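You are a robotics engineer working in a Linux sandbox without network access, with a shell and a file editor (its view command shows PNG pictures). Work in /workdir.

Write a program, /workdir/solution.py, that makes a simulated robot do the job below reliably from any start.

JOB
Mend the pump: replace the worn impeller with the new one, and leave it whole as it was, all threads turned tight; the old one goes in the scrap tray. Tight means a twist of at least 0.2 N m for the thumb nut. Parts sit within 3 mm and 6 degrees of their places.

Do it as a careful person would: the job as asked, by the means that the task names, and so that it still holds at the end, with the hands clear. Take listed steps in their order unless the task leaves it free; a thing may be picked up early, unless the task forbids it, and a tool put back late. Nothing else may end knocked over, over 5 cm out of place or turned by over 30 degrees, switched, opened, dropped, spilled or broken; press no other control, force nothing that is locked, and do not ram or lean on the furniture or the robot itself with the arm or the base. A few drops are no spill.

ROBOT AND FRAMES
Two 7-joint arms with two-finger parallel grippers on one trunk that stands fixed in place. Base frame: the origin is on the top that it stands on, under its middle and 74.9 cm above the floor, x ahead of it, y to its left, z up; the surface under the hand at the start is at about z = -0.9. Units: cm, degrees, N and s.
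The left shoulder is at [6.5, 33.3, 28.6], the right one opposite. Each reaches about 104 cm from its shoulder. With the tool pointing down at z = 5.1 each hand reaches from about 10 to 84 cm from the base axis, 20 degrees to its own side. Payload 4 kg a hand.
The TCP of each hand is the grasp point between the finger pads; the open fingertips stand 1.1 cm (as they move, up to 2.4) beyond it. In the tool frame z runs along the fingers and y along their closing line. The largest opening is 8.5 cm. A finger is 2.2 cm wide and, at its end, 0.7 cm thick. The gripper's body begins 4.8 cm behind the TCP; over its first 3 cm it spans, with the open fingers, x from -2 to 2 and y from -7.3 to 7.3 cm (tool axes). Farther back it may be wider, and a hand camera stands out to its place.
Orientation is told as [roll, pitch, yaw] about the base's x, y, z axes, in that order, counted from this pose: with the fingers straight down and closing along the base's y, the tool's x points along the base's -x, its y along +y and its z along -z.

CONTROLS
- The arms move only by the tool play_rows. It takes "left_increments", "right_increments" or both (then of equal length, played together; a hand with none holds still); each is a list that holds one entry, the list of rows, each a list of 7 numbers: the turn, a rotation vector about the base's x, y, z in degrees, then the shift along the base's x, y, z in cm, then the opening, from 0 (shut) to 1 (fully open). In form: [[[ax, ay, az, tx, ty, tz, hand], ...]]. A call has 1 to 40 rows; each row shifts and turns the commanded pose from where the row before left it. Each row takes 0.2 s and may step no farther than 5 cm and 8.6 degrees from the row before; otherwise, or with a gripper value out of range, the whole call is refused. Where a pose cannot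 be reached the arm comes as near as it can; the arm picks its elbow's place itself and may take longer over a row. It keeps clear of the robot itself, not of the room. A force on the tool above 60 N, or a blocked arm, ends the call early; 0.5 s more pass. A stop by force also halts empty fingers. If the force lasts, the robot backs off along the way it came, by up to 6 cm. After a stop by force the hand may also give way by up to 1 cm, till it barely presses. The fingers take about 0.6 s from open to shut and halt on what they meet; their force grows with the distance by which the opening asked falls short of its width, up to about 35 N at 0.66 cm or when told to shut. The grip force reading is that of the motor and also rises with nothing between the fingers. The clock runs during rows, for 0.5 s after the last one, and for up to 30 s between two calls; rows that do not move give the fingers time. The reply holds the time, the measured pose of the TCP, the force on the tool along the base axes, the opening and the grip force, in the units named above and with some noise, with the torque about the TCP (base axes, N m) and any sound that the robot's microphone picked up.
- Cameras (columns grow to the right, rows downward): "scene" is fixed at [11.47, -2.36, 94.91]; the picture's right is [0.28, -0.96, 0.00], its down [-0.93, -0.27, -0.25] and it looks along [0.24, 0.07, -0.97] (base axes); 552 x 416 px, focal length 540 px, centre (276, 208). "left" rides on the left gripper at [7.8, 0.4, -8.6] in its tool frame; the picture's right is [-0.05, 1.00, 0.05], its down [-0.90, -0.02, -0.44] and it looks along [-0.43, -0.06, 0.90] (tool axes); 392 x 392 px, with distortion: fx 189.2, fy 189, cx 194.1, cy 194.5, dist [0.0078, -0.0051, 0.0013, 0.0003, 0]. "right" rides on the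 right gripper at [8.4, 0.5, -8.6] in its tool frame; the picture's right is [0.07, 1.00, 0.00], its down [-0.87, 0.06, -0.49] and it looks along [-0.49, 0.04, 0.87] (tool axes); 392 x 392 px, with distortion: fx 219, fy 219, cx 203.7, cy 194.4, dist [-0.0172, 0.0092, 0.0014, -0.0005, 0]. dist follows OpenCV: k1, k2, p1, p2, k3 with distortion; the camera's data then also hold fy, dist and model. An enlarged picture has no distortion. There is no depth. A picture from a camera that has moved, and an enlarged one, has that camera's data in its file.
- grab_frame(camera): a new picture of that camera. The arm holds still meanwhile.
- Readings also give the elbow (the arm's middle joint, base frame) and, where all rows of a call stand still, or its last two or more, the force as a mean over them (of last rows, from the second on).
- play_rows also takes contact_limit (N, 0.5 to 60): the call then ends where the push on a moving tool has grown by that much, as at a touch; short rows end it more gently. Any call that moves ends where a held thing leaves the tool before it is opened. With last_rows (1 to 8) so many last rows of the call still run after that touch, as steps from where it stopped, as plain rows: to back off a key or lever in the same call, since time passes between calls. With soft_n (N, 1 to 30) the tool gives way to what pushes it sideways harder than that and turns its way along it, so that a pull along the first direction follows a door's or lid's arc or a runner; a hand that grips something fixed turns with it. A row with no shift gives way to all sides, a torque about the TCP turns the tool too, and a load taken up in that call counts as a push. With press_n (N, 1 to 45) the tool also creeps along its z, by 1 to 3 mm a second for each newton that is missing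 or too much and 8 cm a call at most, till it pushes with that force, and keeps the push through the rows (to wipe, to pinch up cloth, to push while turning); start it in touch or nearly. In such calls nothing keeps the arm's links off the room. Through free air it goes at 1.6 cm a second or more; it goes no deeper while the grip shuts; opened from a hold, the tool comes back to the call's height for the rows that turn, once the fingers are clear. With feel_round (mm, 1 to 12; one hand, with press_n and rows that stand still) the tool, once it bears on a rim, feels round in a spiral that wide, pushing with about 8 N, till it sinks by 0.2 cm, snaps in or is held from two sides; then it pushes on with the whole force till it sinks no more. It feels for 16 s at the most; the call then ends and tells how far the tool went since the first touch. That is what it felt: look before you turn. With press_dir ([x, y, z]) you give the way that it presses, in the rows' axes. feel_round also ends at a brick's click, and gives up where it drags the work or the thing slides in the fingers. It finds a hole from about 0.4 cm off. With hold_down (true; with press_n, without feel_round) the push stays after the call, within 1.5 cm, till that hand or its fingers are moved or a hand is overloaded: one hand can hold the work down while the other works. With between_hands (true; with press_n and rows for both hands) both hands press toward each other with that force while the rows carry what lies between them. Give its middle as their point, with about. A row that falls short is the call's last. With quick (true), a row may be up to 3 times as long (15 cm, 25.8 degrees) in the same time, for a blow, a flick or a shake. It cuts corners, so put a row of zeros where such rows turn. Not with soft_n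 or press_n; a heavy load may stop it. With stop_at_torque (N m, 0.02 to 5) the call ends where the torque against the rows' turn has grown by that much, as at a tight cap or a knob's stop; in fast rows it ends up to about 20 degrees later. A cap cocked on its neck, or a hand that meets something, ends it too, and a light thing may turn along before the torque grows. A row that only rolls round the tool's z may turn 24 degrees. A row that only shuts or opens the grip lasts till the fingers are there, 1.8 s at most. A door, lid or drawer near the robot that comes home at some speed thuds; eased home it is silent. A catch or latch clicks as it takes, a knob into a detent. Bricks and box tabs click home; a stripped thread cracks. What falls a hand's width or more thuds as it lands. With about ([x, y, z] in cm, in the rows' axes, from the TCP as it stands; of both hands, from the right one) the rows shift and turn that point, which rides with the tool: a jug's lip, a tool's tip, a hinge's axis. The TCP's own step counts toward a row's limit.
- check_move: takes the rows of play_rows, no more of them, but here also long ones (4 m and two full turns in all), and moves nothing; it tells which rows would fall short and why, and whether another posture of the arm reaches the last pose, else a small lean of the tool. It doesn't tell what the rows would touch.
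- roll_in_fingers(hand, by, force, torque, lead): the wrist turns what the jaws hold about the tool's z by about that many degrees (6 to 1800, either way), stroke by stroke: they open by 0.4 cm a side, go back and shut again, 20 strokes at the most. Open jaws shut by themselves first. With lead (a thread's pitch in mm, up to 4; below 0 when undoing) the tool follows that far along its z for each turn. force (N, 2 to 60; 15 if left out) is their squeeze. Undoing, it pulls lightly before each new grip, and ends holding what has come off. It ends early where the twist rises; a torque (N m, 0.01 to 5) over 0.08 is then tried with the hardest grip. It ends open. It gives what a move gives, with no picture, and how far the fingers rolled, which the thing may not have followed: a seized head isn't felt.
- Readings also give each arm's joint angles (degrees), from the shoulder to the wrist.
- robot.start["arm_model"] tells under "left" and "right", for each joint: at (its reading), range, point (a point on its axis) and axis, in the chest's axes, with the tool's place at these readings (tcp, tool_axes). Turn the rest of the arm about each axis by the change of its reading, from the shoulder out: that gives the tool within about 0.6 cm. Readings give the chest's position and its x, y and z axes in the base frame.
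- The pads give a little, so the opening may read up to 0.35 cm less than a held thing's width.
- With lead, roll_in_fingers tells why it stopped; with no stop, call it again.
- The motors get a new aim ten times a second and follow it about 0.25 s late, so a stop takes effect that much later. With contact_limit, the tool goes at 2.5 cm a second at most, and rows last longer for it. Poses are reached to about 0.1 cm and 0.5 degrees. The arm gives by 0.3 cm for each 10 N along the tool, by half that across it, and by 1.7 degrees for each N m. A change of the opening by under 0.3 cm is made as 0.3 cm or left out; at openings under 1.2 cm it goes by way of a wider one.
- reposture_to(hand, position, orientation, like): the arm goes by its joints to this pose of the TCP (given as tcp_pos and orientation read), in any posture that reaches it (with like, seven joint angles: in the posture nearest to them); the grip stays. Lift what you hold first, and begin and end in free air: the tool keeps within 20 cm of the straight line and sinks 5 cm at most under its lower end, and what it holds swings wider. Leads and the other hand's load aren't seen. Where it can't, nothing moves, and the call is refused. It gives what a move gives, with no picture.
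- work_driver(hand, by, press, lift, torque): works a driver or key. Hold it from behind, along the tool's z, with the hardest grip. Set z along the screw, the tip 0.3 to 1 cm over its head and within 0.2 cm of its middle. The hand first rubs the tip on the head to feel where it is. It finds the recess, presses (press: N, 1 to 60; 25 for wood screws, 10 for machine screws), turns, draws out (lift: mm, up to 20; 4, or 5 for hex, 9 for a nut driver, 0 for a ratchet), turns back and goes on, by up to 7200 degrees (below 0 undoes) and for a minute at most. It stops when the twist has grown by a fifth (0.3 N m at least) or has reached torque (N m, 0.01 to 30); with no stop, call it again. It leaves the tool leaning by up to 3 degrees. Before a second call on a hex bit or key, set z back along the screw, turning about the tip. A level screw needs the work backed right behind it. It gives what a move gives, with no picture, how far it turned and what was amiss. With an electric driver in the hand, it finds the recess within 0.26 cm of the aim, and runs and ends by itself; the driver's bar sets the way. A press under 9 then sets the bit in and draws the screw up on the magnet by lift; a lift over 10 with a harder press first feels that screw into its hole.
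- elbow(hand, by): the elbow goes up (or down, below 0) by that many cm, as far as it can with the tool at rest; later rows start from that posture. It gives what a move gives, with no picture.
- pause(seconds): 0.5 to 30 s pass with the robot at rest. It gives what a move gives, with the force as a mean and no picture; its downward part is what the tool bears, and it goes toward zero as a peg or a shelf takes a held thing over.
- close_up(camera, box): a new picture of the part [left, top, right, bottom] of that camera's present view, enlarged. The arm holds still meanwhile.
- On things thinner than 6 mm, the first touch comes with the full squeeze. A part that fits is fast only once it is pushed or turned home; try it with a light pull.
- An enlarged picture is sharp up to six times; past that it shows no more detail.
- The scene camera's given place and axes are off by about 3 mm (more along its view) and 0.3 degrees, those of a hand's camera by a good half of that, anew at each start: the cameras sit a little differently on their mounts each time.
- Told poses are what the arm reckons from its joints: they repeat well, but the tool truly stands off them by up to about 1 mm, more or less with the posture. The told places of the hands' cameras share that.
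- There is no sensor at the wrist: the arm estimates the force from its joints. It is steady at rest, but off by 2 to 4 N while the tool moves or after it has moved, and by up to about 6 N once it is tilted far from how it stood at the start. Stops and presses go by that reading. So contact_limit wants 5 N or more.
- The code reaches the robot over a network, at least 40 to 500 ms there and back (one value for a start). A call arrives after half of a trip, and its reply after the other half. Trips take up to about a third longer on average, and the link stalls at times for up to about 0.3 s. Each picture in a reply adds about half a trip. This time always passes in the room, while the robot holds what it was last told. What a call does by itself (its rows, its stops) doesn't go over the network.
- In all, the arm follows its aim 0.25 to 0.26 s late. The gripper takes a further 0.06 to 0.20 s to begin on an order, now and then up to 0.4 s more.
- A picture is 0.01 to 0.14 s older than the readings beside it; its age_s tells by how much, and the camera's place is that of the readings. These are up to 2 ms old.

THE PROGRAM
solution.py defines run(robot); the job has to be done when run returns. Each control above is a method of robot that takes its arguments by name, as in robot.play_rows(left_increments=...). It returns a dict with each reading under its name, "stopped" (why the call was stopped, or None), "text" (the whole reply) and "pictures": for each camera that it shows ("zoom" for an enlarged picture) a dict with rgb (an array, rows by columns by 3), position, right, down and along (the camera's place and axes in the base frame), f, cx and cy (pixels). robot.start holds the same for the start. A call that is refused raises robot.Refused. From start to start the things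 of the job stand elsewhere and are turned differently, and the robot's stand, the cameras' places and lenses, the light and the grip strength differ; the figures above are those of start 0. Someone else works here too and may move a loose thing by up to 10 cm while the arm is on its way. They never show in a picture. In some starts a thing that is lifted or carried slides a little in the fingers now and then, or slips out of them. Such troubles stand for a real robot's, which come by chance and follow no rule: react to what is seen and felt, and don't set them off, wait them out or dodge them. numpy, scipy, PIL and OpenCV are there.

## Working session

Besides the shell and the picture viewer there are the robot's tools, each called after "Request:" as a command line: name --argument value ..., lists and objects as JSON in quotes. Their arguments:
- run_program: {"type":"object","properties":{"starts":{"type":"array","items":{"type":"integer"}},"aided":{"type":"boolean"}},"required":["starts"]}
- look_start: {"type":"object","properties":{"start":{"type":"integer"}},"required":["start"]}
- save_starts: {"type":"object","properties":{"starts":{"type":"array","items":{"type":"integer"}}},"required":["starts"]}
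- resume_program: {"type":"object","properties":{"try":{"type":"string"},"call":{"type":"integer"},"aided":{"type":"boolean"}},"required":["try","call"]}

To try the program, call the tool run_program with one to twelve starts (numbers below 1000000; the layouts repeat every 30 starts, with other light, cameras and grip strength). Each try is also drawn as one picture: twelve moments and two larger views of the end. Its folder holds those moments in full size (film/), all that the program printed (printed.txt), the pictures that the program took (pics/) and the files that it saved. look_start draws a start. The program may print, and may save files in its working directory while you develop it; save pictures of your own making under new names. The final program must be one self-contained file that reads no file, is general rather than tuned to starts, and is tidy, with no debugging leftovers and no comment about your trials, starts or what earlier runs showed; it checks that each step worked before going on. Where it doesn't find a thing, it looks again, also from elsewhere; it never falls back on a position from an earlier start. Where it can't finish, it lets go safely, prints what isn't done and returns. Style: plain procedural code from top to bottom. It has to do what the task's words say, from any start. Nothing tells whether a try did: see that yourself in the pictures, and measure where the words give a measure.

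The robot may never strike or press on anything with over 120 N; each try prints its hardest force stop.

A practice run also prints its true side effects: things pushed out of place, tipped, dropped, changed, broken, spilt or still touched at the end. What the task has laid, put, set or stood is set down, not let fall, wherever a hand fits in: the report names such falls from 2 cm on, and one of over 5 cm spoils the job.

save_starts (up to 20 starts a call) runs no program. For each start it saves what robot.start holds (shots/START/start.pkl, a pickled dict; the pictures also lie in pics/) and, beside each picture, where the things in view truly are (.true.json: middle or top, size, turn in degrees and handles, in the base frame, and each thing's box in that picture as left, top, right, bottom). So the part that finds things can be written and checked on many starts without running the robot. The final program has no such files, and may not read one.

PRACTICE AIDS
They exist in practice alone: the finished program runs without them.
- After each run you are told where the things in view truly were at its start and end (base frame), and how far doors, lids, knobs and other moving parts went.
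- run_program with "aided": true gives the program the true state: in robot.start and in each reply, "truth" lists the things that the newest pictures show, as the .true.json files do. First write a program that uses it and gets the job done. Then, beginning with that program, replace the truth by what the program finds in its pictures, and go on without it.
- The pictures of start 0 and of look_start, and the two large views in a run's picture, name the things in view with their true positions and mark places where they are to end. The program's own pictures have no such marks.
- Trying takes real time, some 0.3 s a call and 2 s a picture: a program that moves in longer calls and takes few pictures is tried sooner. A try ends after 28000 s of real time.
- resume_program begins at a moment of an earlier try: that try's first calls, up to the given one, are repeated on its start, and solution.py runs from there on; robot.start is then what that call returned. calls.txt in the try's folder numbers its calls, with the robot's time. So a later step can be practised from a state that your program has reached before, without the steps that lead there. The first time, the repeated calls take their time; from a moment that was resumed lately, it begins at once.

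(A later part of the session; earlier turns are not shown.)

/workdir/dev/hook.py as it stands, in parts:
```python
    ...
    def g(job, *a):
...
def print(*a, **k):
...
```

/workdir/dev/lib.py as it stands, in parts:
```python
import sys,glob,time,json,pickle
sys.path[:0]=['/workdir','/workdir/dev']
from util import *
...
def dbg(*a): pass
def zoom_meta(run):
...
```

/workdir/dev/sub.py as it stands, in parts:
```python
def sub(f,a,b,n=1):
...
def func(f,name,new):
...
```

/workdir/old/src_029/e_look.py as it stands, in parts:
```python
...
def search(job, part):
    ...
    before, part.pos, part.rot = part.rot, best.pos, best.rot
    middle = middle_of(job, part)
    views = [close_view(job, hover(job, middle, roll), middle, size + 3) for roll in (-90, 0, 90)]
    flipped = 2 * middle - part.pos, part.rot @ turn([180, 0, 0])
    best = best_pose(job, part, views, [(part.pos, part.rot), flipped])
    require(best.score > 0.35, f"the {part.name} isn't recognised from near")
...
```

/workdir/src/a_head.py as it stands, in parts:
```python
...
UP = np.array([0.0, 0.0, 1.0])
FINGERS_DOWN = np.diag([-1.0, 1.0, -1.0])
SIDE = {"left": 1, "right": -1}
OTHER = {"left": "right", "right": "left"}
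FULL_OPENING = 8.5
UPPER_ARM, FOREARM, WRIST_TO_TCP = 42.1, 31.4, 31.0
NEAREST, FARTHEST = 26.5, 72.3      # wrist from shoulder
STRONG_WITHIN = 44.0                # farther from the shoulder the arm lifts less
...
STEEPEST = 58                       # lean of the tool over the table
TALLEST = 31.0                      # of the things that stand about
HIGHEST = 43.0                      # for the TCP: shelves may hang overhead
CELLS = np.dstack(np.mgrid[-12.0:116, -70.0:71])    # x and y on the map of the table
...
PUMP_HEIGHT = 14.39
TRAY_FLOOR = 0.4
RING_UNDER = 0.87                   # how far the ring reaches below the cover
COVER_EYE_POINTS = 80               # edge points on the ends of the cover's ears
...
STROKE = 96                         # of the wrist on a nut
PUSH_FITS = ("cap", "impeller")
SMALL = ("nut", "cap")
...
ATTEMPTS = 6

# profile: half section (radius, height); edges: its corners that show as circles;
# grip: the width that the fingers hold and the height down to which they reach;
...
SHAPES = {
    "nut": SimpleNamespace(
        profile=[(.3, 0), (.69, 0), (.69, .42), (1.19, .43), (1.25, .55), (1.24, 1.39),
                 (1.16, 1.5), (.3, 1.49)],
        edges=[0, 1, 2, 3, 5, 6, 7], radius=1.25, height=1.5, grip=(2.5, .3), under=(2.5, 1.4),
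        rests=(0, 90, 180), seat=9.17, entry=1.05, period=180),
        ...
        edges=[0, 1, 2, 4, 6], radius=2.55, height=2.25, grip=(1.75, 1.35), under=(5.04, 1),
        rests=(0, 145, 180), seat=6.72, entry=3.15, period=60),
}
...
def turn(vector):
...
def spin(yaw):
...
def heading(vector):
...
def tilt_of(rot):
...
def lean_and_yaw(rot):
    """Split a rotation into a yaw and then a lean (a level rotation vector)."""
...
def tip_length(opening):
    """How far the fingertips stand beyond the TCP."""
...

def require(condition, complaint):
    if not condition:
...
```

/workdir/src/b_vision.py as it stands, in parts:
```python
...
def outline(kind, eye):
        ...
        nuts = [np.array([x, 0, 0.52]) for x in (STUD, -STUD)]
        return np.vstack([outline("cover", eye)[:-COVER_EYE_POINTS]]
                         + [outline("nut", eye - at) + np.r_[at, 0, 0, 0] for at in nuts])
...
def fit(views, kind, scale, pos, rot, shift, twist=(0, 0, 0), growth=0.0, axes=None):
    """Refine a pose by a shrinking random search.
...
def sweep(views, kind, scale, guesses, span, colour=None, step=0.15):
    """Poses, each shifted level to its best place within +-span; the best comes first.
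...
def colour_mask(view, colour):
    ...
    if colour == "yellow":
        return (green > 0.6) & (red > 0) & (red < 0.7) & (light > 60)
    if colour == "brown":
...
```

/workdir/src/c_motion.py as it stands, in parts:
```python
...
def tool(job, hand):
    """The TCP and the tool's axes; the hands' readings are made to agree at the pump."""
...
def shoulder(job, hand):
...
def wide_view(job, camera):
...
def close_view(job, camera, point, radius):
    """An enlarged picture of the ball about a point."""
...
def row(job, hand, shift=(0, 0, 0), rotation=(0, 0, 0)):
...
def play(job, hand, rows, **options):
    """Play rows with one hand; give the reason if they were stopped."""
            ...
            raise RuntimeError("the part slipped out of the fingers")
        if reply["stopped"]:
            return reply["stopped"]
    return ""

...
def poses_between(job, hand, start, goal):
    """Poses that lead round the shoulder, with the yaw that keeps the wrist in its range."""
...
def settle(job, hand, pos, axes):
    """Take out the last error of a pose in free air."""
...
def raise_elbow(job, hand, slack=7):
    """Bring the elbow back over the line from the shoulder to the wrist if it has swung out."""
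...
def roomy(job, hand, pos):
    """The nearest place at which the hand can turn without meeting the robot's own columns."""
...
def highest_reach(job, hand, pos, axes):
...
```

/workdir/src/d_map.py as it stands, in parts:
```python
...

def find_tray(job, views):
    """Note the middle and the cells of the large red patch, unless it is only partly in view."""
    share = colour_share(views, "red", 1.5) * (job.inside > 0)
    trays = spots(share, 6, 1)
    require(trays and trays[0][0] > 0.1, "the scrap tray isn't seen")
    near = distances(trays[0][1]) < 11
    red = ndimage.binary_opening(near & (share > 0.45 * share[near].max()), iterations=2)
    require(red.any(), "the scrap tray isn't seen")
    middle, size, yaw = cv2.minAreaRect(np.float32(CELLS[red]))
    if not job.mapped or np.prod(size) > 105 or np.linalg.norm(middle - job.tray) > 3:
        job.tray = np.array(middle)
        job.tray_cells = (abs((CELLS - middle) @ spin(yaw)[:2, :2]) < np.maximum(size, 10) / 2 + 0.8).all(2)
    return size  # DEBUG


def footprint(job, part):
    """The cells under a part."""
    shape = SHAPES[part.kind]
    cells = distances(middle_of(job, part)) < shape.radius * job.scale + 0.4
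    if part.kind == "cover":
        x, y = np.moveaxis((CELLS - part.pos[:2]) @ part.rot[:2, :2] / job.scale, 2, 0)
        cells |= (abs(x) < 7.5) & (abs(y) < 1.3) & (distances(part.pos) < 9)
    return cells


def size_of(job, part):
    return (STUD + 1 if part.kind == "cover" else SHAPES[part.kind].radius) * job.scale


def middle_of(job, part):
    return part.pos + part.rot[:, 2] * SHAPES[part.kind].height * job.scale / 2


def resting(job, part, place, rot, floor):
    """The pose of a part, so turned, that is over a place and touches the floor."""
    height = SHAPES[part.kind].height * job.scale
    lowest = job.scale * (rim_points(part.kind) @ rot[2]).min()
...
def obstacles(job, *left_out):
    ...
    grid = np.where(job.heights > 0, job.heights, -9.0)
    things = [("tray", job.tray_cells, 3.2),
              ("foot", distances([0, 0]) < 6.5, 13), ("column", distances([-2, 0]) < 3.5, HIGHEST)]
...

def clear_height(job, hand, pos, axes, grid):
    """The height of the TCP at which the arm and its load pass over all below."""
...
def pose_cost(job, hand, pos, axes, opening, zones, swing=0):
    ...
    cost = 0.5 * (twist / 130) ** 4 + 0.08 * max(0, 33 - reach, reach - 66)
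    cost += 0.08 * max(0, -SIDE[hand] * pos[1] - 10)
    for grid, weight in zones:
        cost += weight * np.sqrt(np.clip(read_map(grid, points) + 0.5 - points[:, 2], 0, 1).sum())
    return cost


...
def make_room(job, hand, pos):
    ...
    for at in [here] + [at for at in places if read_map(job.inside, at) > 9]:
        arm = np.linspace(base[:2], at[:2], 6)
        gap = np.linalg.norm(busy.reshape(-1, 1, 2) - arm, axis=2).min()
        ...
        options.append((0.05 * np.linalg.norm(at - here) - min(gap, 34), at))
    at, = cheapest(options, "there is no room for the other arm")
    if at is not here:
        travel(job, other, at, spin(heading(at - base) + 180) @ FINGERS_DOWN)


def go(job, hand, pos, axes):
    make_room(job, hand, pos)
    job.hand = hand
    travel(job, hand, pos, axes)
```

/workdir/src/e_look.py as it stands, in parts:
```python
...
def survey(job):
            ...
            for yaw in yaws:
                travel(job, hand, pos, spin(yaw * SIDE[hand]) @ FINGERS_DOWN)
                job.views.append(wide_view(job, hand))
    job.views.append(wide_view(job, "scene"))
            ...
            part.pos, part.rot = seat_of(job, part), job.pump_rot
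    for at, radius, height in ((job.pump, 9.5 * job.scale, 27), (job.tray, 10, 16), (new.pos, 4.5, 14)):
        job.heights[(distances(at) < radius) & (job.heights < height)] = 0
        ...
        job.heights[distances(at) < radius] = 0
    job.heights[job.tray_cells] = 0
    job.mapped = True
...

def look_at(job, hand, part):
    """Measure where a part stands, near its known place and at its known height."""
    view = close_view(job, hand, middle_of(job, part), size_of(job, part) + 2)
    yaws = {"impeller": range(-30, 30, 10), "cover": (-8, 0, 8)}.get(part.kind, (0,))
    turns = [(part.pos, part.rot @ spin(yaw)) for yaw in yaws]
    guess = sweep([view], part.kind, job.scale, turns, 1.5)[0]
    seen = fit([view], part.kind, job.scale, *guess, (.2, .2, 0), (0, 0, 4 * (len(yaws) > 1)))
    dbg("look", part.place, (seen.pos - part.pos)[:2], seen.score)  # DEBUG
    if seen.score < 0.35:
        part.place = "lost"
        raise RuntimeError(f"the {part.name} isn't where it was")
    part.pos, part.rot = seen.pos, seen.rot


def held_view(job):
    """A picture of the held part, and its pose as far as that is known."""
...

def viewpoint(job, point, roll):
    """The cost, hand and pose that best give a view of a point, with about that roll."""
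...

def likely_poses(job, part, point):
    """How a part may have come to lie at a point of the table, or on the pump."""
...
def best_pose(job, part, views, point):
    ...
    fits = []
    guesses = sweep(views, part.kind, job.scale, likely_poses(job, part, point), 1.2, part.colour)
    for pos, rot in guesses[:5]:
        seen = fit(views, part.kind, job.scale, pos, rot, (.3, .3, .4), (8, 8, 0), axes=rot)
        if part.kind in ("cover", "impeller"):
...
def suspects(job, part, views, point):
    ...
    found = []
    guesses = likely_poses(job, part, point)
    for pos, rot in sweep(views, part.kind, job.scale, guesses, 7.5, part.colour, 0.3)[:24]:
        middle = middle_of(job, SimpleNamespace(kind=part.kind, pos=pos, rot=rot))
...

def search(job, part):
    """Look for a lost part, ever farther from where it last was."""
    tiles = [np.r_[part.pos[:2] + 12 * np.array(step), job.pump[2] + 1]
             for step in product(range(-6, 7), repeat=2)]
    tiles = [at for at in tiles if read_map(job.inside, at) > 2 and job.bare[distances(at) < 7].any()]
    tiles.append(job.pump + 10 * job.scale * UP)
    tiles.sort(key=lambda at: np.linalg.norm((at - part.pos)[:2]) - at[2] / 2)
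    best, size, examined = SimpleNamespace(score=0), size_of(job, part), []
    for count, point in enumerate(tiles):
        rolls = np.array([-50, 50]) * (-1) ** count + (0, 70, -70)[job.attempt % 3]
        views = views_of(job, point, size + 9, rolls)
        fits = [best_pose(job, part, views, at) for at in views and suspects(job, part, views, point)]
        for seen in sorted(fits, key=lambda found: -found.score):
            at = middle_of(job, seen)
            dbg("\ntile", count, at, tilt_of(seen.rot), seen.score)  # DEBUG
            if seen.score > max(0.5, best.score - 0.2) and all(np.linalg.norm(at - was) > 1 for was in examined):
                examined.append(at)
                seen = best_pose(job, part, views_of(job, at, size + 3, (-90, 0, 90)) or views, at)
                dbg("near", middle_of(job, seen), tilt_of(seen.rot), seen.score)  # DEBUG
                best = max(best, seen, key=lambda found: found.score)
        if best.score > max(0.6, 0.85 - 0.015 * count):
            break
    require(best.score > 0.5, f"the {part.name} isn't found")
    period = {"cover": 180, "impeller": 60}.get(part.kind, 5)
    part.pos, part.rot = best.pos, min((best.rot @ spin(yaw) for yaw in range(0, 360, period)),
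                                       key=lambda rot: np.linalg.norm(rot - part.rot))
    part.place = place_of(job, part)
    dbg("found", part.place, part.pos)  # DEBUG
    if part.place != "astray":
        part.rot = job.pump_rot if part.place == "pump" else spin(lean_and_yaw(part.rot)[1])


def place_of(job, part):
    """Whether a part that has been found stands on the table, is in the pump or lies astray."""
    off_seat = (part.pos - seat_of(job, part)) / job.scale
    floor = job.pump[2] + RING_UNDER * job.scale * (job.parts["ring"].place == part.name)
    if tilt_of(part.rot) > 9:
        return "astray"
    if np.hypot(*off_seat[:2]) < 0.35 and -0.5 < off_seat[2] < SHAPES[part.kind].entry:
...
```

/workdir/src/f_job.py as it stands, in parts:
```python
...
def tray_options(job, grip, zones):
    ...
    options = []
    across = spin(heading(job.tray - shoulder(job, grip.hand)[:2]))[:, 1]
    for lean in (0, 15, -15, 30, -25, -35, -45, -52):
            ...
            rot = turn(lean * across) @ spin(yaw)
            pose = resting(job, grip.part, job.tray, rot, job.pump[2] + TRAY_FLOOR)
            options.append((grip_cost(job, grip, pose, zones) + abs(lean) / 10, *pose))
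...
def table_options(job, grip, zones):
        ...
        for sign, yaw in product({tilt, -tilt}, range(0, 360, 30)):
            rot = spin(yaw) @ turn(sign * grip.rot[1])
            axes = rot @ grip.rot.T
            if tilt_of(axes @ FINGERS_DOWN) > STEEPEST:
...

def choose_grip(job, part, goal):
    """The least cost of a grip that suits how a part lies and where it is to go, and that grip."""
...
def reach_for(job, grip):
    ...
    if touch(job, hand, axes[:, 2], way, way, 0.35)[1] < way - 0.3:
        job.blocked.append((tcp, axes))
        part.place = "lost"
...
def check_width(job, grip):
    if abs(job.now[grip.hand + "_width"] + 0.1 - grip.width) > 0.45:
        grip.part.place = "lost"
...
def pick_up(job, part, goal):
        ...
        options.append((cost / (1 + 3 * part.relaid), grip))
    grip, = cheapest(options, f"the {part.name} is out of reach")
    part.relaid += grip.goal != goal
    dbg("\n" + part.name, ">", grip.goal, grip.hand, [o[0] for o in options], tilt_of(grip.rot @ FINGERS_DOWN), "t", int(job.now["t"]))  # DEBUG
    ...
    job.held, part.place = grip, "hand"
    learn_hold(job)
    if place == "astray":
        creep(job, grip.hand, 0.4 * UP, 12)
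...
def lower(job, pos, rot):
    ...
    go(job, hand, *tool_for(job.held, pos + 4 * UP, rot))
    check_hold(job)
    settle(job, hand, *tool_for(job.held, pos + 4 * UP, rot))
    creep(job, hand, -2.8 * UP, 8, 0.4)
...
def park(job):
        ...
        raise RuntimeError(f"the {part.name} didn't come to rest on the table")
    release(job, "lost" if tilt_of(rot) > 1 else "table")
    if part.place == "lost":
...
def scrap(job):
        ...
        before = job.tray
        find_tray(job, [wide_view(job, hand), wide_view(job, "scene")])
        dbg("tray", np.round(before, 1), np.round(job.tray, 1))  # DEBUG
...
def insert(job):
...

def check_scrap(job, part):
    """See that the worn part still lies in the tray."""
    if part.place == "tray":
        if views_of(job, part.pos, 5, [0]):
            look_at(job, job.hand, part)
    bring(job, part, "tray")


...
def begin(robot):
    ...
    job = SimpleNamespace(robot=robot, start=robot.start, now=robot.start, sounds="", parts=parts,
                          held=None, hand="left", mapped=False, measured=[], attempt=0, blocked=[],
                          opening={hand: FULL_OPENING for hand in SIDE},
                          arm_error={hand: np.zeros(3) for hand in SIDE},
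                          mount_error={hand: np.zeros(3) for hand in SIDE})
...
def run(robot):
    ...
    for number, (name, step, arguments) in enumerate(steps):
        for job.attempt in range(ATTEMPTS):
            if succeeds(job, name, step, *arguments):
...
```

View /tmp/a.png

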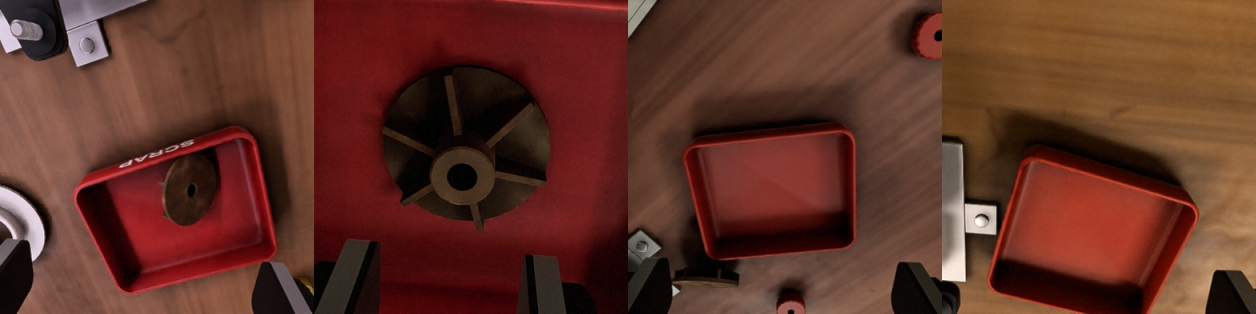

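```bash
cd /workdir && cat > /tmp/e.py <<'E'
import sys; sys.path.insert(0,'/workdir/dev')
from sub import *
# ---- head
sub('a_head.py','rests=(0, 145, 180)','rests=(0, 136, 180)')
sub('a_head.py','TRAY_FLOOR = 0.4\n','TRAY_FLOOR, TRAY_RIM = 0.4, 3.2\n')
sub('a_head.py','''# profile: half section''','''# The pump's body: boxes by two corners, and tubes by their radii and heights.
PUMP_BOXES = np.array([
    [(-5.6, -5.1, 0), (5.6, 5.1, .3)],          # plate
    [(-7.5, -1.1, 0), (7.5, 1.1, .6)],          # its tabs
    [(-3.7, -4.9, 0), (3.7, -1.5, 4.3)],        # coil
    [(-3.1, -2, 0), (3.1, 3, 5.8)],             # motor
    [(.8, 3, 6.2), (2.6, 7.1, 8.1)],            # outlet
    [(3.5, -1.3, 7.9), (7.3, 1.3, 8.7)],        # ears
    [(-7.3, -1.3, 7.9), (-3.5, 1.3, 8.7)],
    [(6, -.35, 8.7), (6.7, .35, 10.7)],         # studs
    [(-6.7, -.35, 8.7), (-6, .35, 10.7)]])
PUMP_TUBES = np.array([
    [(-3.95, 5.8), (3.95, 6.6)],                # floor of the housing
    [(3.3, 6.6), (3.95, 8.45)],                 # its wall
    [(-.4, 6.6), (.4, 9.9)]])                   # shaft

# profile: half section''')
sub('a_head.py','''def require(''','''def box_distance(points, boxes):
    """How far points are from the nearest of some boxes; below zero inside one."""
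    beyond = abs(points[..., None, :] - boxes.mean(1)) - np.ptp(boxes, axis=1) / 2
    return (np.linalg.norm(np.maximum(beyond, 0), axis=-1) + np.minimum(beyond.max(-1), 0)).min(-1)


def require(''')
sub('b_vision.py','return (green > 0.6) & (red > 0) & (red < 0.7) & (light > 60)','return (green > 0.6) & (red > -0.05) & (green > 2.5 * red) & (light > 50)')
# ---- motion
sub('c_motion.py','''        if reply["stopped"]:
            return reply["stopped"]
''','''        if reply["stopped"] or "out of reach" in reply["text"]:
            return reply["stopped"] or "out of reach"
''')
func('c_motion.py','follow','''
def steps_between(poses):
    """The shifts and turns that lead from each pose to the next."""
    return [(pos1 - pos0, Rotation.from_matrix(axes1 @ axes0.T).as_rotvec(degrees=True))
            for (pos0, axes0), (pos1, axes1) in zip(poses, poses[1:])]


def can_follow(job, hand, poses):
    some = np.unique(np.linspace(0, len(poses) - 1, 41).round().astype(int))
    rows = [row(job, hand, *step) for step in steps_between([poses[i] for i in some])]
    return "would fall short" not in job.robot.check_move(**{hand + "_increments": [rows]})["text"]


def follow(job, hand, poses):
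    """Move through poses, the first of which is the present one."""
    rows = []
    for shift, rotation in steps_between(poses):
        count = int(np.ceil(max(np.linalg.norm(shift) / 4.2, np.linalg.norm(rotation) / 8.5) - 1e-6))
        if count:
            rows += [row(job, hand, shift / count, rotation / count)] * count
    stopped = play(job, hand, rows + [row(job, hand)])
    require(not stopped, f"the {hand} arm was stopped on its way: {stopped}")
    require(np.linalg.norm(tool(job, hand)[0] - poses[-1][0]) < 1.0, f"the {hand} arm fell short")
''')
func('c_motion.py','travel','''
def route(job, hand, goal, lean_kept):
    """Poses that lead up, over all that stands in the way, and down to a goal."""
    start, corners = tool(job, hand), []
    for pos, axes in (start, goal):
        lean, yaw = lean_and_yaw(axes @ FINGERS_DOWN)
        corners.append((roomy(job, hand, pos), turn(lean_kept * lean) @ spin(yaw) @ FINGERS_DOWN))
    poses = [pose for ends in zip([start] + corners, corners + [goal])
             for pose in poses_between(job, hand, *ends)]
    grid = widen(obstacles(job, "column"), 3) if job.mapped else np.full(CELLS.shape[:2], TALLEST)
    lowest = min(start[0][2], goal[0][2])
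    needed = np.array([max(lowest, clear_height(job, hand, *pose, grid)) for pose in poses])
    needed = np.maximum(ndimage.maximum_filter1d(needed, 3), [pos[2] for pos, _ in poses])
    heights = np.minimum(np.maximum.accumulate(needed), np.maximum.accumulate(needed[::-1])[::-1])
    lifted = [(np.r_[pos[:2], min(height, max(pos[2], highest_reach(job, hand, pos, axes)))], axes)
              for (pos, axes), height in zip(poses, heights)]
    return [start] + lifted + [goal]


def travel(job, hand, pos, axes):
    """Go to a pose by the first route that the arm can follow; tell whether there was one."""
    for lean_kept in (1, 0.5, 0):
        poses = route(job, hand, (pos, axes), lean_kept)
        if can_follow(job, hand, poses):
            follow(job, hand, poses)
            raise_elbow(job, hand)
            return True
        raise_elbow(job, hand, 3)
    return False
''')
# ---- map
func('d_map.py','find_tray','''
def find_tray(job, views):
    """Note the middle, size and turn of the large red patch."""
    floor, rim = (colour_share(views, "red", job.pump[2] + height) for height in (0.8, 2.4))
    share = np.minimum(floor, rim) * (job.inside > 0)
    trays = spots(share, 6, 1)
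    require(trays and trays[0][0] > 0.08, "the scrap tray isn't seen")
    near = distances(trays[0][1]) < 11
    red = ndimage.binary_fill_holes(near & (share > 0.45 * share[near].max()))
    red = ndimage.binary_opening(red, iterations=2)
    require(red.sum() > 50, "the scrap tray isn't seen")
    middle, size, yaw = cv2.minAreaRect(np.float32(CELLS[red]))
    job.tray = SimpleNamespace(pos=np.r_[middle, job.pump[2]], rot=spin(yaw),
                               half=np.clip(np.array(size) / 2 + 0.2, 4.6, 7.2))


def beyond_tray(job, points):
    """How far points are outside the tray's walls; below zero within them."""
    local = (points[..., :2] - job.tray.pos[:2]) @ job.tray.rot[:2, :2]
    return (abs(local) - job.tray.half).max(-1)


def clearance(job, points):
    """How far points are from the pump with the parts in it, and from the tray's walls."""
    local = (points - job.pump) @ job.pump_rot / job.scale
    tubes = [(0, PUMP_TUBES)]
    for part in job.parts.values():
        if part.place == "pump":
            shape = SHAPES[part.kind]
            corners = shape.profile + [VANE_TIP] * (part.kind == "impeller")
            tubes.append((part.stud, np.array([[(-r, 0), (r, z)] for r, z in corners]) + (0, shape.seat)))
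    gaps = [box_distance(np.stack([np.hypot(local[..., 0] - x, local[..., 1]), local[..., 2]], -1), each)
            for x, each in tubes] + [box_distance(local, PUMP_BOXES)]
    wall = np.maximum(abs(beyond_tray(job, points)) - 0.35, points[..., 2] - job.pump[2] - TRAY_RIM)
    return np.minimum(job.scale * np.min(gaps, axis=0), wall)
''')
sub('a_head.py','COVER_EYE_POINTS','VANE_TIP = (2.5, 1.1)               # radius and height\nCOVER_EYE_POINTS')
sub('d_map.py','("tray", job.tray_cells, 3.2),','("tray", beyond_tray(job, CELLS) < 0.7, TRAY_RIM),')
sub('d_map.py','''def clear_height(''','''def finger_points(width, gap):
    """Points all over the fingers as they close from a gap to a width, and on the palm."""
    section = np.array([(1.1, gap / 2, -4.8), (1.1, gap / 2, 0), (1.1, width / 2 + .2, tip_length(width)),
                        (1.1, gap / 2 + .7, tip_length(gap)), (1.1, gap / 2 + 1.35, 0),
                        (1.5, gap / 2 + 2.2, -2.5), (2, min(gap / 2 + 4.5, 7.3), -5.5), (2, 0, -4.8)])
    line = np.linspace(section[:-1], section[1:], 4, endpoint=False).reshape(-1, 3)
    return np.vstack([line * (x, y, 1) for x in (-1, 0, 1) for y in (-1, 1)])


def clear_height(''')
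sub('d_map.py','''    cost += 0.08 * max(0, -SIDE[hand] * pos[1] - 10)
''','''    cost += 0.08 * max(0, -SIDE[hand] * pos[1] - 10)
    cost += 0.3 * max(0, 20 - np.linalg.norm((wrist - shoulder(job, OTHER[hand]))[:2]))
    cost += sum(15 for side, at, way, radius in job.blocked if side == hand
                and np.linalg.norm(at - pos) < radius and np.linalg.norm(way - axes) < 0.55)
''')
sub('d_map.py','arm = np.linspace(base[:2], at[:2], 6)','arm = np.linspace(base[:2], at[:2], 6)[2:]')
sub('d_map.py','''    at, = cheapest(options, "there is no room for the other arm")
    if at is not here:
        travel(job, other, at, spin(heading(at - base) + 180) @ FINGERS_DOWN)
''','''    for _, at in sorted(options, key=lambda option: option[0]):
        if at is here or travel(job, other, at, spin(heading(at - base) + 180) @ FINGERS_DOWN):
            return
''')
func('d_map.py','go','''
def go(job, hand, pos, axes):
    """Take a hand to a pose; one that it can't get to is avoided from then on."""
    make_room(job, hand, pos)
    job.hand = hand
    if not travel(job, hand, pos, axes):
        job.blocked.append((hand, pos, axes, 12))
        make_room(job, OTHER[hand], tool(job, OTHER[hand])[0])
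        raise RuntimeError(f"the {hand} arm finds no way")
''')
# ---- looking
sub('e_look.py','(job.tray, 10, 16)','(job.tray.pos, 10, 16)')
sub('e_look.py','job.heights[job.tray_cells] = 0','job.heights[beyond_tray(job, CELLS) < 0.7] = 0')
func('e_look.py','look_at','''
def look_at(job, hand, part):
    """Measure where a part stands, near its known place and at its known height."""
    view = close_view(job, hand, middle_of(job, part), size_of(job, part) + 2)
    yaws = {"impeller": range(-30, 30, 10), "cover": (-8, 0, 8)}.get(part.kind, (0,))
    turns = [(part.pos, part.rot @ spin(yaw)) for yaw in yaws]
    span, least = (0.8, 0.22) if part.place == "astray" else (1.5, 0.35)
    guess = sweep([view], part.kind, job.scale, turns, span)[0]
    seen = fit([view], part.kind, job.scale, *guess, (.2, .2, 0), (0, 0, 4 * (len(yaws) > 1)))
    dbg("look", part.place, (seen.pos - part.pos)[:2], seen.score)  # DEBUG
    if seen.score < least:
        part.place = "lost"
        raise RuntimeError(f"the {part.name} isn't where it was")
    part.pos, part.rot = seen.pos, seen.rot
''')
func('e_look.py','viewpoint','''
def viewpoints(job, point):
    """Costs, hands and poses that give a clear view of a point, each with the way to its camera."""
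    options, zones = [], margins(job)
    for hand, yaw, height, aside in product(SIDE, range(0, 360, 30), (15, 22, 32), (-0.1, 0.3, 0.75)):
        axes = spin(yaw) @ FINGERS_DOWN
        pos = point + height * (UP + aside * axes[:, 0])
        eye = pos + axes @ CAMERA
        if pos[2] > HIGHEST or read_map(job.inside, np.array([pos, eye])).min() < 7:
            continue
        way = (eye - point) / np.linalg.norm(eye - point)
        cost = pose_cost(job, hand, pos, axes, FULL_OPENING, zones) + height / 8
        cost += 4 * (clearance(job, point + np.outer(np.arange(1.5, 16, 0.5), way)).min() < 0.3)
        options.append((cost + 5 * (hand not in job.measured) + job.random.random(), hand, pos, axes, way))
    return [option for option in options if option[0] < 14]
''')
sub('a_head.py','UPPER_ARM, FOREARM','CAMERA = np.array([8.1, 0.5, -8.6])                 # in the tool\'s frame, about\nUPPER_ARM, FOREARM')
func('e_look.py','views_of','''
def views_of(job, point, radius, count):
    """Up to so many enlarged pictures of a place, from different sides."""
    views, options = [], viewpoints(job, point)
    for _ in range(count + 2):
        if len(views) == count or not options:
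            break
        _, hand, pos, axes, way = min(options, key=lambda option: (
            option[0] + (option[1] != job.hand) + 0.3 * np.linalg.norm(option[3] - tool(job, option[1])[1])))
        options = [(cost + 5 * max(0, 1 - np.linalg.norm(way - rest[-1]) / 0.7), *rest)
                   for cost, *rest in options]
        job.opening[hand] = FULL_OPENING
        make_room(job, hand, pos)
        if travel(job, hand, pos, axes):
            job.hand = hand
            views.append(close_view(job, hand, point, radius))
    return views
''')
func('e_look.py','likely_poses','''
def likely_poses(job, part, point, levels):
    """How a part may lie at a point of the table or, at so many heights, on the pump."""
    shape = SHAPES[part.kind]
    steps = {tilt: 45 for tilt in (18, 40, 65, 90, 115, 140, 162)}
    steps.update({tilt: 12 if tilt % 180 else 360 for tilt in shape.rests})
    rots = [spin(yaw) @ turn([tilt, 0, 0]) for tilt, step in steps.items() for yaw in range(0, 360, step)]
    if point[2] < job.pump[2] + 6:
        return [resting(job, part, point, rot, floor_at(job, point)) for rot in rots]
    return [(point + 0.8 * rise * UP - rot[:, 2] * shape.height * job.scale / 2, rot)
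            for rot in rots for rise in np.arange(levels) - levels // 2]


def floor_at(job, point):
    """The height of what a thing rests on there: the pump's plate, the tray or the table."""
    local = (point - job.pump) @ job.pump_rot / job.scale
    on_plate = box_distance(local[:2], PUMP_BOXES[:1, :, :2]) < 0
    return job.pump[2] + TRAY_FLOOR * (on_plate or beyond_tray(job, point) < 0)
''')
sub('e_look.py','likely_poses(job, part, point), 1.2','likely_poses(job, part, point, 3), 1.2')
sub('e_look.py','guesses = likely_poses(job, part, point)\n','guesses = likely_poses(job, part, point, 5)\n')
sub('e_look.py','''    for pos, rot in guesses[:5]:
        seen = fit(views, part.kind, job.scale, pos, rot, (.3, .3, .4), (8, 8, 0), axes=rot)''','''    length = SHAPES[part.kind].height * job.scale
    flipped = [(pos + length * rot[:, 2], rot @ turn([180, 0, 0])) for pos, rot in guesses[:2]]
    for pos, rot in guesses[:6] + flipped:
        seen = fit(views, part.kind, job.scale, pos, rot, (.3, .3, .4), (10, 10, 0), axes=rot)''')
func('e_look.py','search','''
def search(job, part):
    """Look for a lost part, ever farther from where it last was."""
    tiles = [np.r_[part.pos[:2] + 12 * np.array(step), job.pump[2] + 1]
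             for step in product(range(-6, 7), repeat=2)]
    tiles = [at for at in tiles if read_map(job.inside, at) > 2 and job.bare[distances(at) < 7].any()]
    tiles.append(job.pump + 9.3 * job.scale * UP)
    tiles.sort(key=lambda at: np.linalg.norm((at - part.pos)[:2]) - at[2] / 2)
    best, size, examined = SimpleNamespace(score=0), size_of(job, part), []
    for count, point in enumerate(tiles):
        views = views_of(job, point, size + 9, 2)
        fits = [best_pose(job, part, views, at) for at in views and suspects(job, part, views, point)]
        for seen in sorted(fits, key=lambda found: -found.score):
            at = middle_of(job, seen)
            new = all(np.linalg.norm(at - was) > 1 or seen.score > score + 0.1 for was, score in examined)
            if new and seen.score > max(0.5, best.score - 0.15):
                dbg("\\ntile", count, at, tilt_of(seen.rot), seen.score)  # DEBUG
                examined.append((at, seen.score))
                seen = best_pose(job, part, views_of(job, at, size + 3, 3) or views, at)
                dbg("near", middle_of(job, seen), tilt_of(seen.rot), seen.score)  # DEBUG
                best = max(best, seen, key=lambda found: found.score)
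        if best.score > max(0.6, 0.85 - 0.03 * count):
            break
    require(best.score > 0.5, f"the {part.name} isn't found")
    period = {"cover": 180, "impeller": 60}.get(part.kind, 5)
    part.pos, part.rot = best.pos, min((best.rot @ spin(yaw) for yaw in range(0, 360, period)),
                                       key=lambda rot: np.linalg.norm(rot - part.rot))
    middle = middle_of(job, part)
    at_rest = resting(job, part, middle, part.rot, floor_at(job, middle))[0]
    at_rest[2] += RING_UNDER * job.scale * (job.parts["ring"].place == part.name)
    if abs(at_rest[2] - part.pos[2]) < (0.8 if part.kind in SMALL else 0.45):
        part.pos = at_rest
    part.place = place_of(job, part, part.pos is at_rest)
    dbg("found", part.place, part.pos)  # DEBUG
    if part.place != "astray":
        part.rot = job.pump_rot if part.place == "pump" else spin(lean_and_yaw(part.rot)[1])
''')
func('e_look.py','place_of','''
def place_of(job, part, at_rest):
    """Whether a part that has been found is in the pump, stands free on the table or lies astray."""
    off_seat = (part.pos - seat_of(job, part)) / job.scale
    if tilt_of(part.rot) > 9:
        return "astray"
    if np.hypot(*off_seat[:2]) < 0.35 and -0.5 < off_seat[2] < SHAPES[part.kind].entry:
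        return "pump"
    room = min(np.linalg.norm(part.pos - job.pump) - 10 * job.scale, beyond_tray(job, part.pos) - 2)
    return "table" if at_rest and room > size_of(job, part) else "astray"
''')
sub('e_look.py','''    middle = middle_of(job, part)
    at_rest = resting''','''    middle = middle_of(job, part)
    if tilt_of(part.rot) < 5:
        part.rot = spin(lean_and_yaw(part.rot)[1])
    at_rest = resting''')
# ---- job
func('f_job.py','grip_on','''
def new_grip(job, hand, part, width, pos, rot, firm=True):
    """A hold: the part's width between the fingers and its pose in the tool's frame."""
    gap = min(width + (0.7 if part.place == "astray" else 1.1), FULL_OPENING)
    return SimpleNamespace(hand=hand, part=part, width=width, gap=gap, pos=pos, rot=rot,
                           scale=job.scale, firm=firm)


def grip_on(job, hand, part, yaw, pitch):
    """A hold across a part's axis, with the fingers pitched against that axis."""
    shape = SHAPES[part.kind]
    width, tips = np.multiply(shape.grip if abs(pitch) < 90 else shape.under, job.scale)
    sin, cos = np.sin(np.radians(pitch)), np.cos(np.radians(pitch))
    past_axis = 1.6 * abs(sin) + 1.1 * (abs(cos) - 1)
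    if part.kind in SMALL:
        past_axis = np.clip(width / 2 - 0.15 - 1.1 * abs(cos), 0, past_axis)
    tip = np.array([-np.sign(sin) * past_axis, 0, tips + np.copysign(1.1 * sin, cos)])
    axes = turn([0, pitch, 0]) @ FINGERS_DOWN
    return new_grip(job, hand, part, width, tip_length(width) * UP - axes.T @ tip, axes.T @ spin(-yaw))


def pinches(job, part):
    """Costs and holds from any side with just the fingertips, for a small part in a nook."""
    leans = [np.zeros(3)] + [spin(side) @ [lean, 0, 0] for lean in (22, 42) for side in range(0, 360, 45)]
    for hand, lean, yaw in product(SIDE, leans, range(0, 360, 15)):
        rot = (turn(lean) @ spin(yaw + heading(part.rot[:, 2])) @ FINGERS_DOWN).T @ part.rot
        width = job.scale * np.ptp(rim_points(part.kind) @ rot[1])
        pos = (tip_length(width) - 0.45) * UP - rot[:, 2] * SHAPES[part.kind].height * job.scale / 2
        askew = abs(rot[1, 2]) * np.hypot(*rot[1, :2])
        yield 14 + np.linalg.norm(lean) / 15 + 12 * askew, new_grip(job, hand, part, width, pos, rot, False)
''')
sub('f_job.py','''    across = spin(heading(job.tray - shoulder(job, grip.hand)[:2]))[:, 1]''','''    across = spin(heading(job.tray.pos - shoulder(job, grip.hand)))[:, 1]''')
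sub('f_job.py','resting(job, grip.part, job.tray, rot','resting(job, grip.part, job.tray.pos, rot')
sub('f_job.py','''            rot = spin(yaw) @ turn(sign * grip.rot[1])
''','''            rot = spin(yaw) @ (turn(sign * grip.rot[1]) if grip.firm else FINGERS_DOWN @ grip.rot)
''')
func('f_job.py','choose_grip','''
def grips(job, part, goal):
    """Costs and holds that may suit how a part lies and where it is to go."""
    fast = part.place == "pump"
    pitches = [0]
    if goal == "table" and (not fast or part.kind == "cap"):
        pitches += [20, 38, 52]
    if goal == "table" and tilt_of(part.rot) > 30:
        pitches += [65, 80] + [95, 110, 128, 142, 160, 179] * (SHAPES[part.kind].under is not None)
    square = part.kind == "cover" and part.place != "astray" or part.kind == "nut" and fast
    downhill = heading(part.rot[2]) * (tilt_of(part.rot) % 171 > 9)
    found = [(abs(pitch) / 30, grip_on(job, hand, part, yaw + downhill, pitch))
             for hand, yaw, pitch in product(SIDE, range(0, 360, 180 if square else 15),
                                             np.unique(np.outer((1, -1), pitches)))]
    return found + list(pinches(job, part) if part.place == "astray" and part.kind in SMALL else [])


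def choose_grip(job, part, goal):
    """The least cost of taking a part and bringing it to its goal, and the hold for that."""
    left_out = ("pump", "tray") if part.place == "astray" else (part.place,)
    here, there, starts = margins(job, part.name, *left_out), margins(job, part.name, goal), []
    swing = STROKE / 2 * (part.place == "pump" and part.kind == "nut")
    for cost, grip in grips(job, part, goal):
        hand, (tcp, axes) = grip.hand, tool_for(grip, part.pos, part.rot)
        if tilt_of(axes @ FINGERS_DOWN) > STEEPEST:
            continue
        cost += grip_cost(job, grip, (part.pos, part.rot), here, swing)
        cost += 6 * abs(axes[2, 1]) + 0.03 * np.linalg.norm(axes - tool(job, hand)[1])
        cost += 0.3 * (hand != job.hand) + 5 * (hand not in job.measured)
        if part.place == "pump" and part.kind in PUSH_FITS:
            lever = np.linalg.norm((tcp - 15 * axes[:, 2] - shoulder(job, hand))[:2])
            cost += (0.1 + 0.2 * job.attempt) * max(0, lever - STRONG_WITHIN)
        if part.place == "astray" and np.isfinite(cost):
            points = np.vstack([tcp + finger_points(grip.width, grip.gap) @ axes.T,
                                body_points(job, hand, tcp, axes, grip.gap)])
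            cost += 20 * np.sqrt(np.clip(0.15 - clearance(job, points), 0, 0.6).sum())
        starts.append((cost, grip))
    least, best = np.inf, None
    ends = {"pump": seat_options, "tray": tray_options, "table": table_options}[goal]
    for cost, grip in sorted(starts, key=lambda start: start[0]):
        if cost < least and (goal != "table" or tilt_of(grip.rot) < 179):
            cost += min((end[0] for end in ends(job, grip, there)), default=np.inf)
        if cost < least:
            least, best, grip.goal = cost, grip, goal
    return least, best
''')
sub('f_job.py','job.blocked.append((tcp, axes))','job.blocked += [(side, tcp, axes @ spin(roll), 1.5) for side in SIDE for roll in (0, 180)]')
sub('f_job.py','''    if abs(job.now[grip.hand + "_width"] + 0.1 - grip.width) > 0.45:''','''    if abs(job.now[grip.hand + "_width"] + 0.1 - grip.width) > (0.45 if grip.firm else grip.width / 2):''')
sub('f_job.py','''    grip, = cheapest(options, f"the {part.name} is out of reach")
''','''    if goal == "tray" and cost > 25 and beyond_tray(job, middle_of(job, part)) < -1.5:
        part.place = "tray"
        return
    grip, = cheapest(options, f"the {part.name} is out of reach")
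''')
sub('f_job.py','''    learn_hold(job)
''','''    if grip.firm:
        learn_hold(job)
''')
sub('f_job.py','''    check_hold(job)
    settle(job, hand, *tool_for(job.held, pos + 4 * UP, rot))''','''    if job.held.firm:
        check_hold(job)
    settle(job, hand, *tool_for(job.held, pos + 4 * UP, rot))''')
sub('f_job.py','release(job, "lost" if tilt_of(rot) > 1 else "table")','release(job, "table" if tilt_of(rot) < 1 and job.held.firm else "lost")')
func('f_job.py','scrap','''
def look_at_tray(job, hand, tcp, axes):
    """Measure the tray from where the fingers don't hide it; tell whether it is where it was."""
    before = job.tray.pos
    places = [tcp - axes @ [aside, 0, back] for aside, back in ((5, 18), (2, 24), (8, 13), (0, 14))]
    zones = margins(job, "tray")
    pos, = cheapest([(rank + pose_cost(job, hand, at, axes, 3, zones), at)
                     for rank, at in enumerate(places)], "the tray can't be looked at")
    go(job, hand, pos, axes)
    find_tray(job, [wide_view(job, hand)] + [wide_view(job, "scene") for _ in range(job.attempt % 2)])
    dbg("tray", before[:2], job.tray.pos[:2], job.tray.half)  # DEBUG
    return np.linalg.norm(job.tray.pos - before) < 2


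def scrap(job):
    """Lay the held part in the tray, which is looked for again on the way."""
    grip, part = job.held, job.held.part
    for _ in range(4):
        options = tray_options(job, grip, margins(job, "tray"))
        if not any(np.isfinite(option[0]) for option in options):
            return park(job)
        pose = cheapest(options, "the tray is out of reach")
        if look_at_tray(job, grip.hand, *tool_for(grip, *pose)):
            break
    pose = resting(job, part, job.tray.pos, pose[1], job.pump[2] + TRAY_FLOOR)
    require(abs(lower(job, *pose)) < 0.9, "the worn impeller didn't come to rest on the tray's floor")
    release(job, "lost")
    part.pos[2], part.rot = job.pump[2] + TRAY_FLOOR, spin(lean_and_yaw(part.rot)[1])
    look_at(job, grip.hand, part)
    look_at_tray(job, grip.hand, *tool_for(grip, *pose))
    require(beyond_tray(job, part.pos) < -1.5, "the worn impeller isn't in the tray")
    part.place = "tray"
''')
func('f_job.py','check_scrap','''
def check_scrap(job, part):
    """See that the worn part still lies in the tray."""
    if part.place == "tray" and views_of(job, part.pos + UP, 5, 1):
        look_at(job, job.hand, part)
    bring(job, part, "tray")
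''')
sub('f_job.py','''attempt=0, blocked=[],
''','''attempt=0, blocked=[],
                          random=np.random.default_rng(0),
''')
sub('f_job.py','''        for job.attempt in range(ATTEMPTS):''','''        job.blocked.clear()
        for job.attempt in range(ATTEMPTS):''')
sub('e_look.py','''                travel(job, hand, pos, spin(yaw * SIDE[hand]) @ FINGERS_DOWN)
                job.views.append(wide_view(job, hand))''','''                if travel(job, hand, pos, spin(yaw * SIDE[hand]) @ FINGERS_DOWN):
                    job.views.append(wide_view(job, hand))''')
E
python3 /tmp/e.py; grep -n "tray_cells\|job.tray\b[^.]" src/*.py
cat >> dev/lib.py <<'E'
_state=state
def state(p):
    job=_state(p); job.now=job.start
    if isinstance(getattr(job,'tray',None),np.ndarray):
        m,s,y=cv2.minAreaRect(np.float32(CELLS[job.tray_cells])); job.tray=SimpleNamespace(pos=np.r_[job.tray,job.pump[2]],rot=spin(y),half=np.array(s)/2-.6)
        job.blocked=[]; job.random=np.random.default_rng(0)
    return job
E
cat > /tmp/a.py <<'E'
exec(open('/workdir/dev/lib.py').read())
for k,t,name in ((91,613,'second nut'),(93,1103,'worn impeller'),(95,1803,'new impeller'),(97,1577,'second nut'),(111,750,'worn impeller'),(117,747,'cap'),(119,408,'first nut')):
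    run=f'030_start{k}'
    fs=[f for f in sorted(glob.glob(f'/workdir/runs/{run}/state_*')) if int(os.path.basename(f).split('_')[1])/10<=t]
    job=state(run+'/'+os.path.basename(fs[-1])); part=job.parts[name]
    m=[m for m in zoom_meta(run) if m.t>=t and 'look_at' in m.who][0]
    part.pos,part.rot,part.place=m.part.pos,m.part.rot,'astray'
    t0=time.time(); c,g=choose_grip(job,part,'table'); tcp,axes=tool_for(g,part.pos,part.rot)
    print(k,name,round(c,1),g.hand,g.firm,'pitch',round(180-tilt_of(g.rot)),'lean',round(tilt_of(axes@FINGERS_DOWN)),'ax',g.rot[1,2].round(2),'clr',clearance(job,tcp+finger_points(g.width,g.gap)@axes.T).min().round(2),f'{time.time()-t0:.0f}s',len(viewpoints(job,middle_of(job,part))))
R=[]
for run in sorted(glob.glob('runs/0[23][09]_*')):
    try: Z=zoom_meta(run[5:])
    except Exception: continue
    for m in Z:
        if 'look_at' in m.who and m.part.kind=='cap' and m.part.place=='table':
            m.view.pop('tint',0); job=SimpleNamespace(scale=m.scale); R.append((*colour_shares(job,m.part,[m.view],m.part.pos,m.part.rot),colour_mask(m.view,'yellow').mean()))
R=np.array(R); print(len(R),R.min(0),R.max(0))
E
python3 /tmp/a.py
```

```text
src/d_map.py:115:    job.tray = SimpleNamespace(pos=np.r_[middle, job.pump[2]], rot=spin(yaw),
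91 second nut 36.4 right False pitch 102 lean 22 ax -0.95 clr -0.31 1s 159
93 worn impeller 12.9 right True pitch 128 lean 23 ax 0.0 clr 0.32 0s 185
95 new impeller 2.8 right True pitch 52 lean 8 ax 0.0 clr 0.22 0s 171
97 second nut 14.6 left True pitch 52 lean 24 ax 0.0 clr 0.3 1s 97
111 worn impeller 10.5 right True pitch 95 lean 42 ax 0.0 clr 0.8 1s 171
117 cap 44.3 right True pitch 52 lean 45 ax 0.0 clr -0.19 1s 99
119 first nut 15.4 left False pitch 180 lean 0 ax 0.0 clr 2.07 7s 175
38 [0.22 0.   0.05] [1.   0.92 0.76]
```

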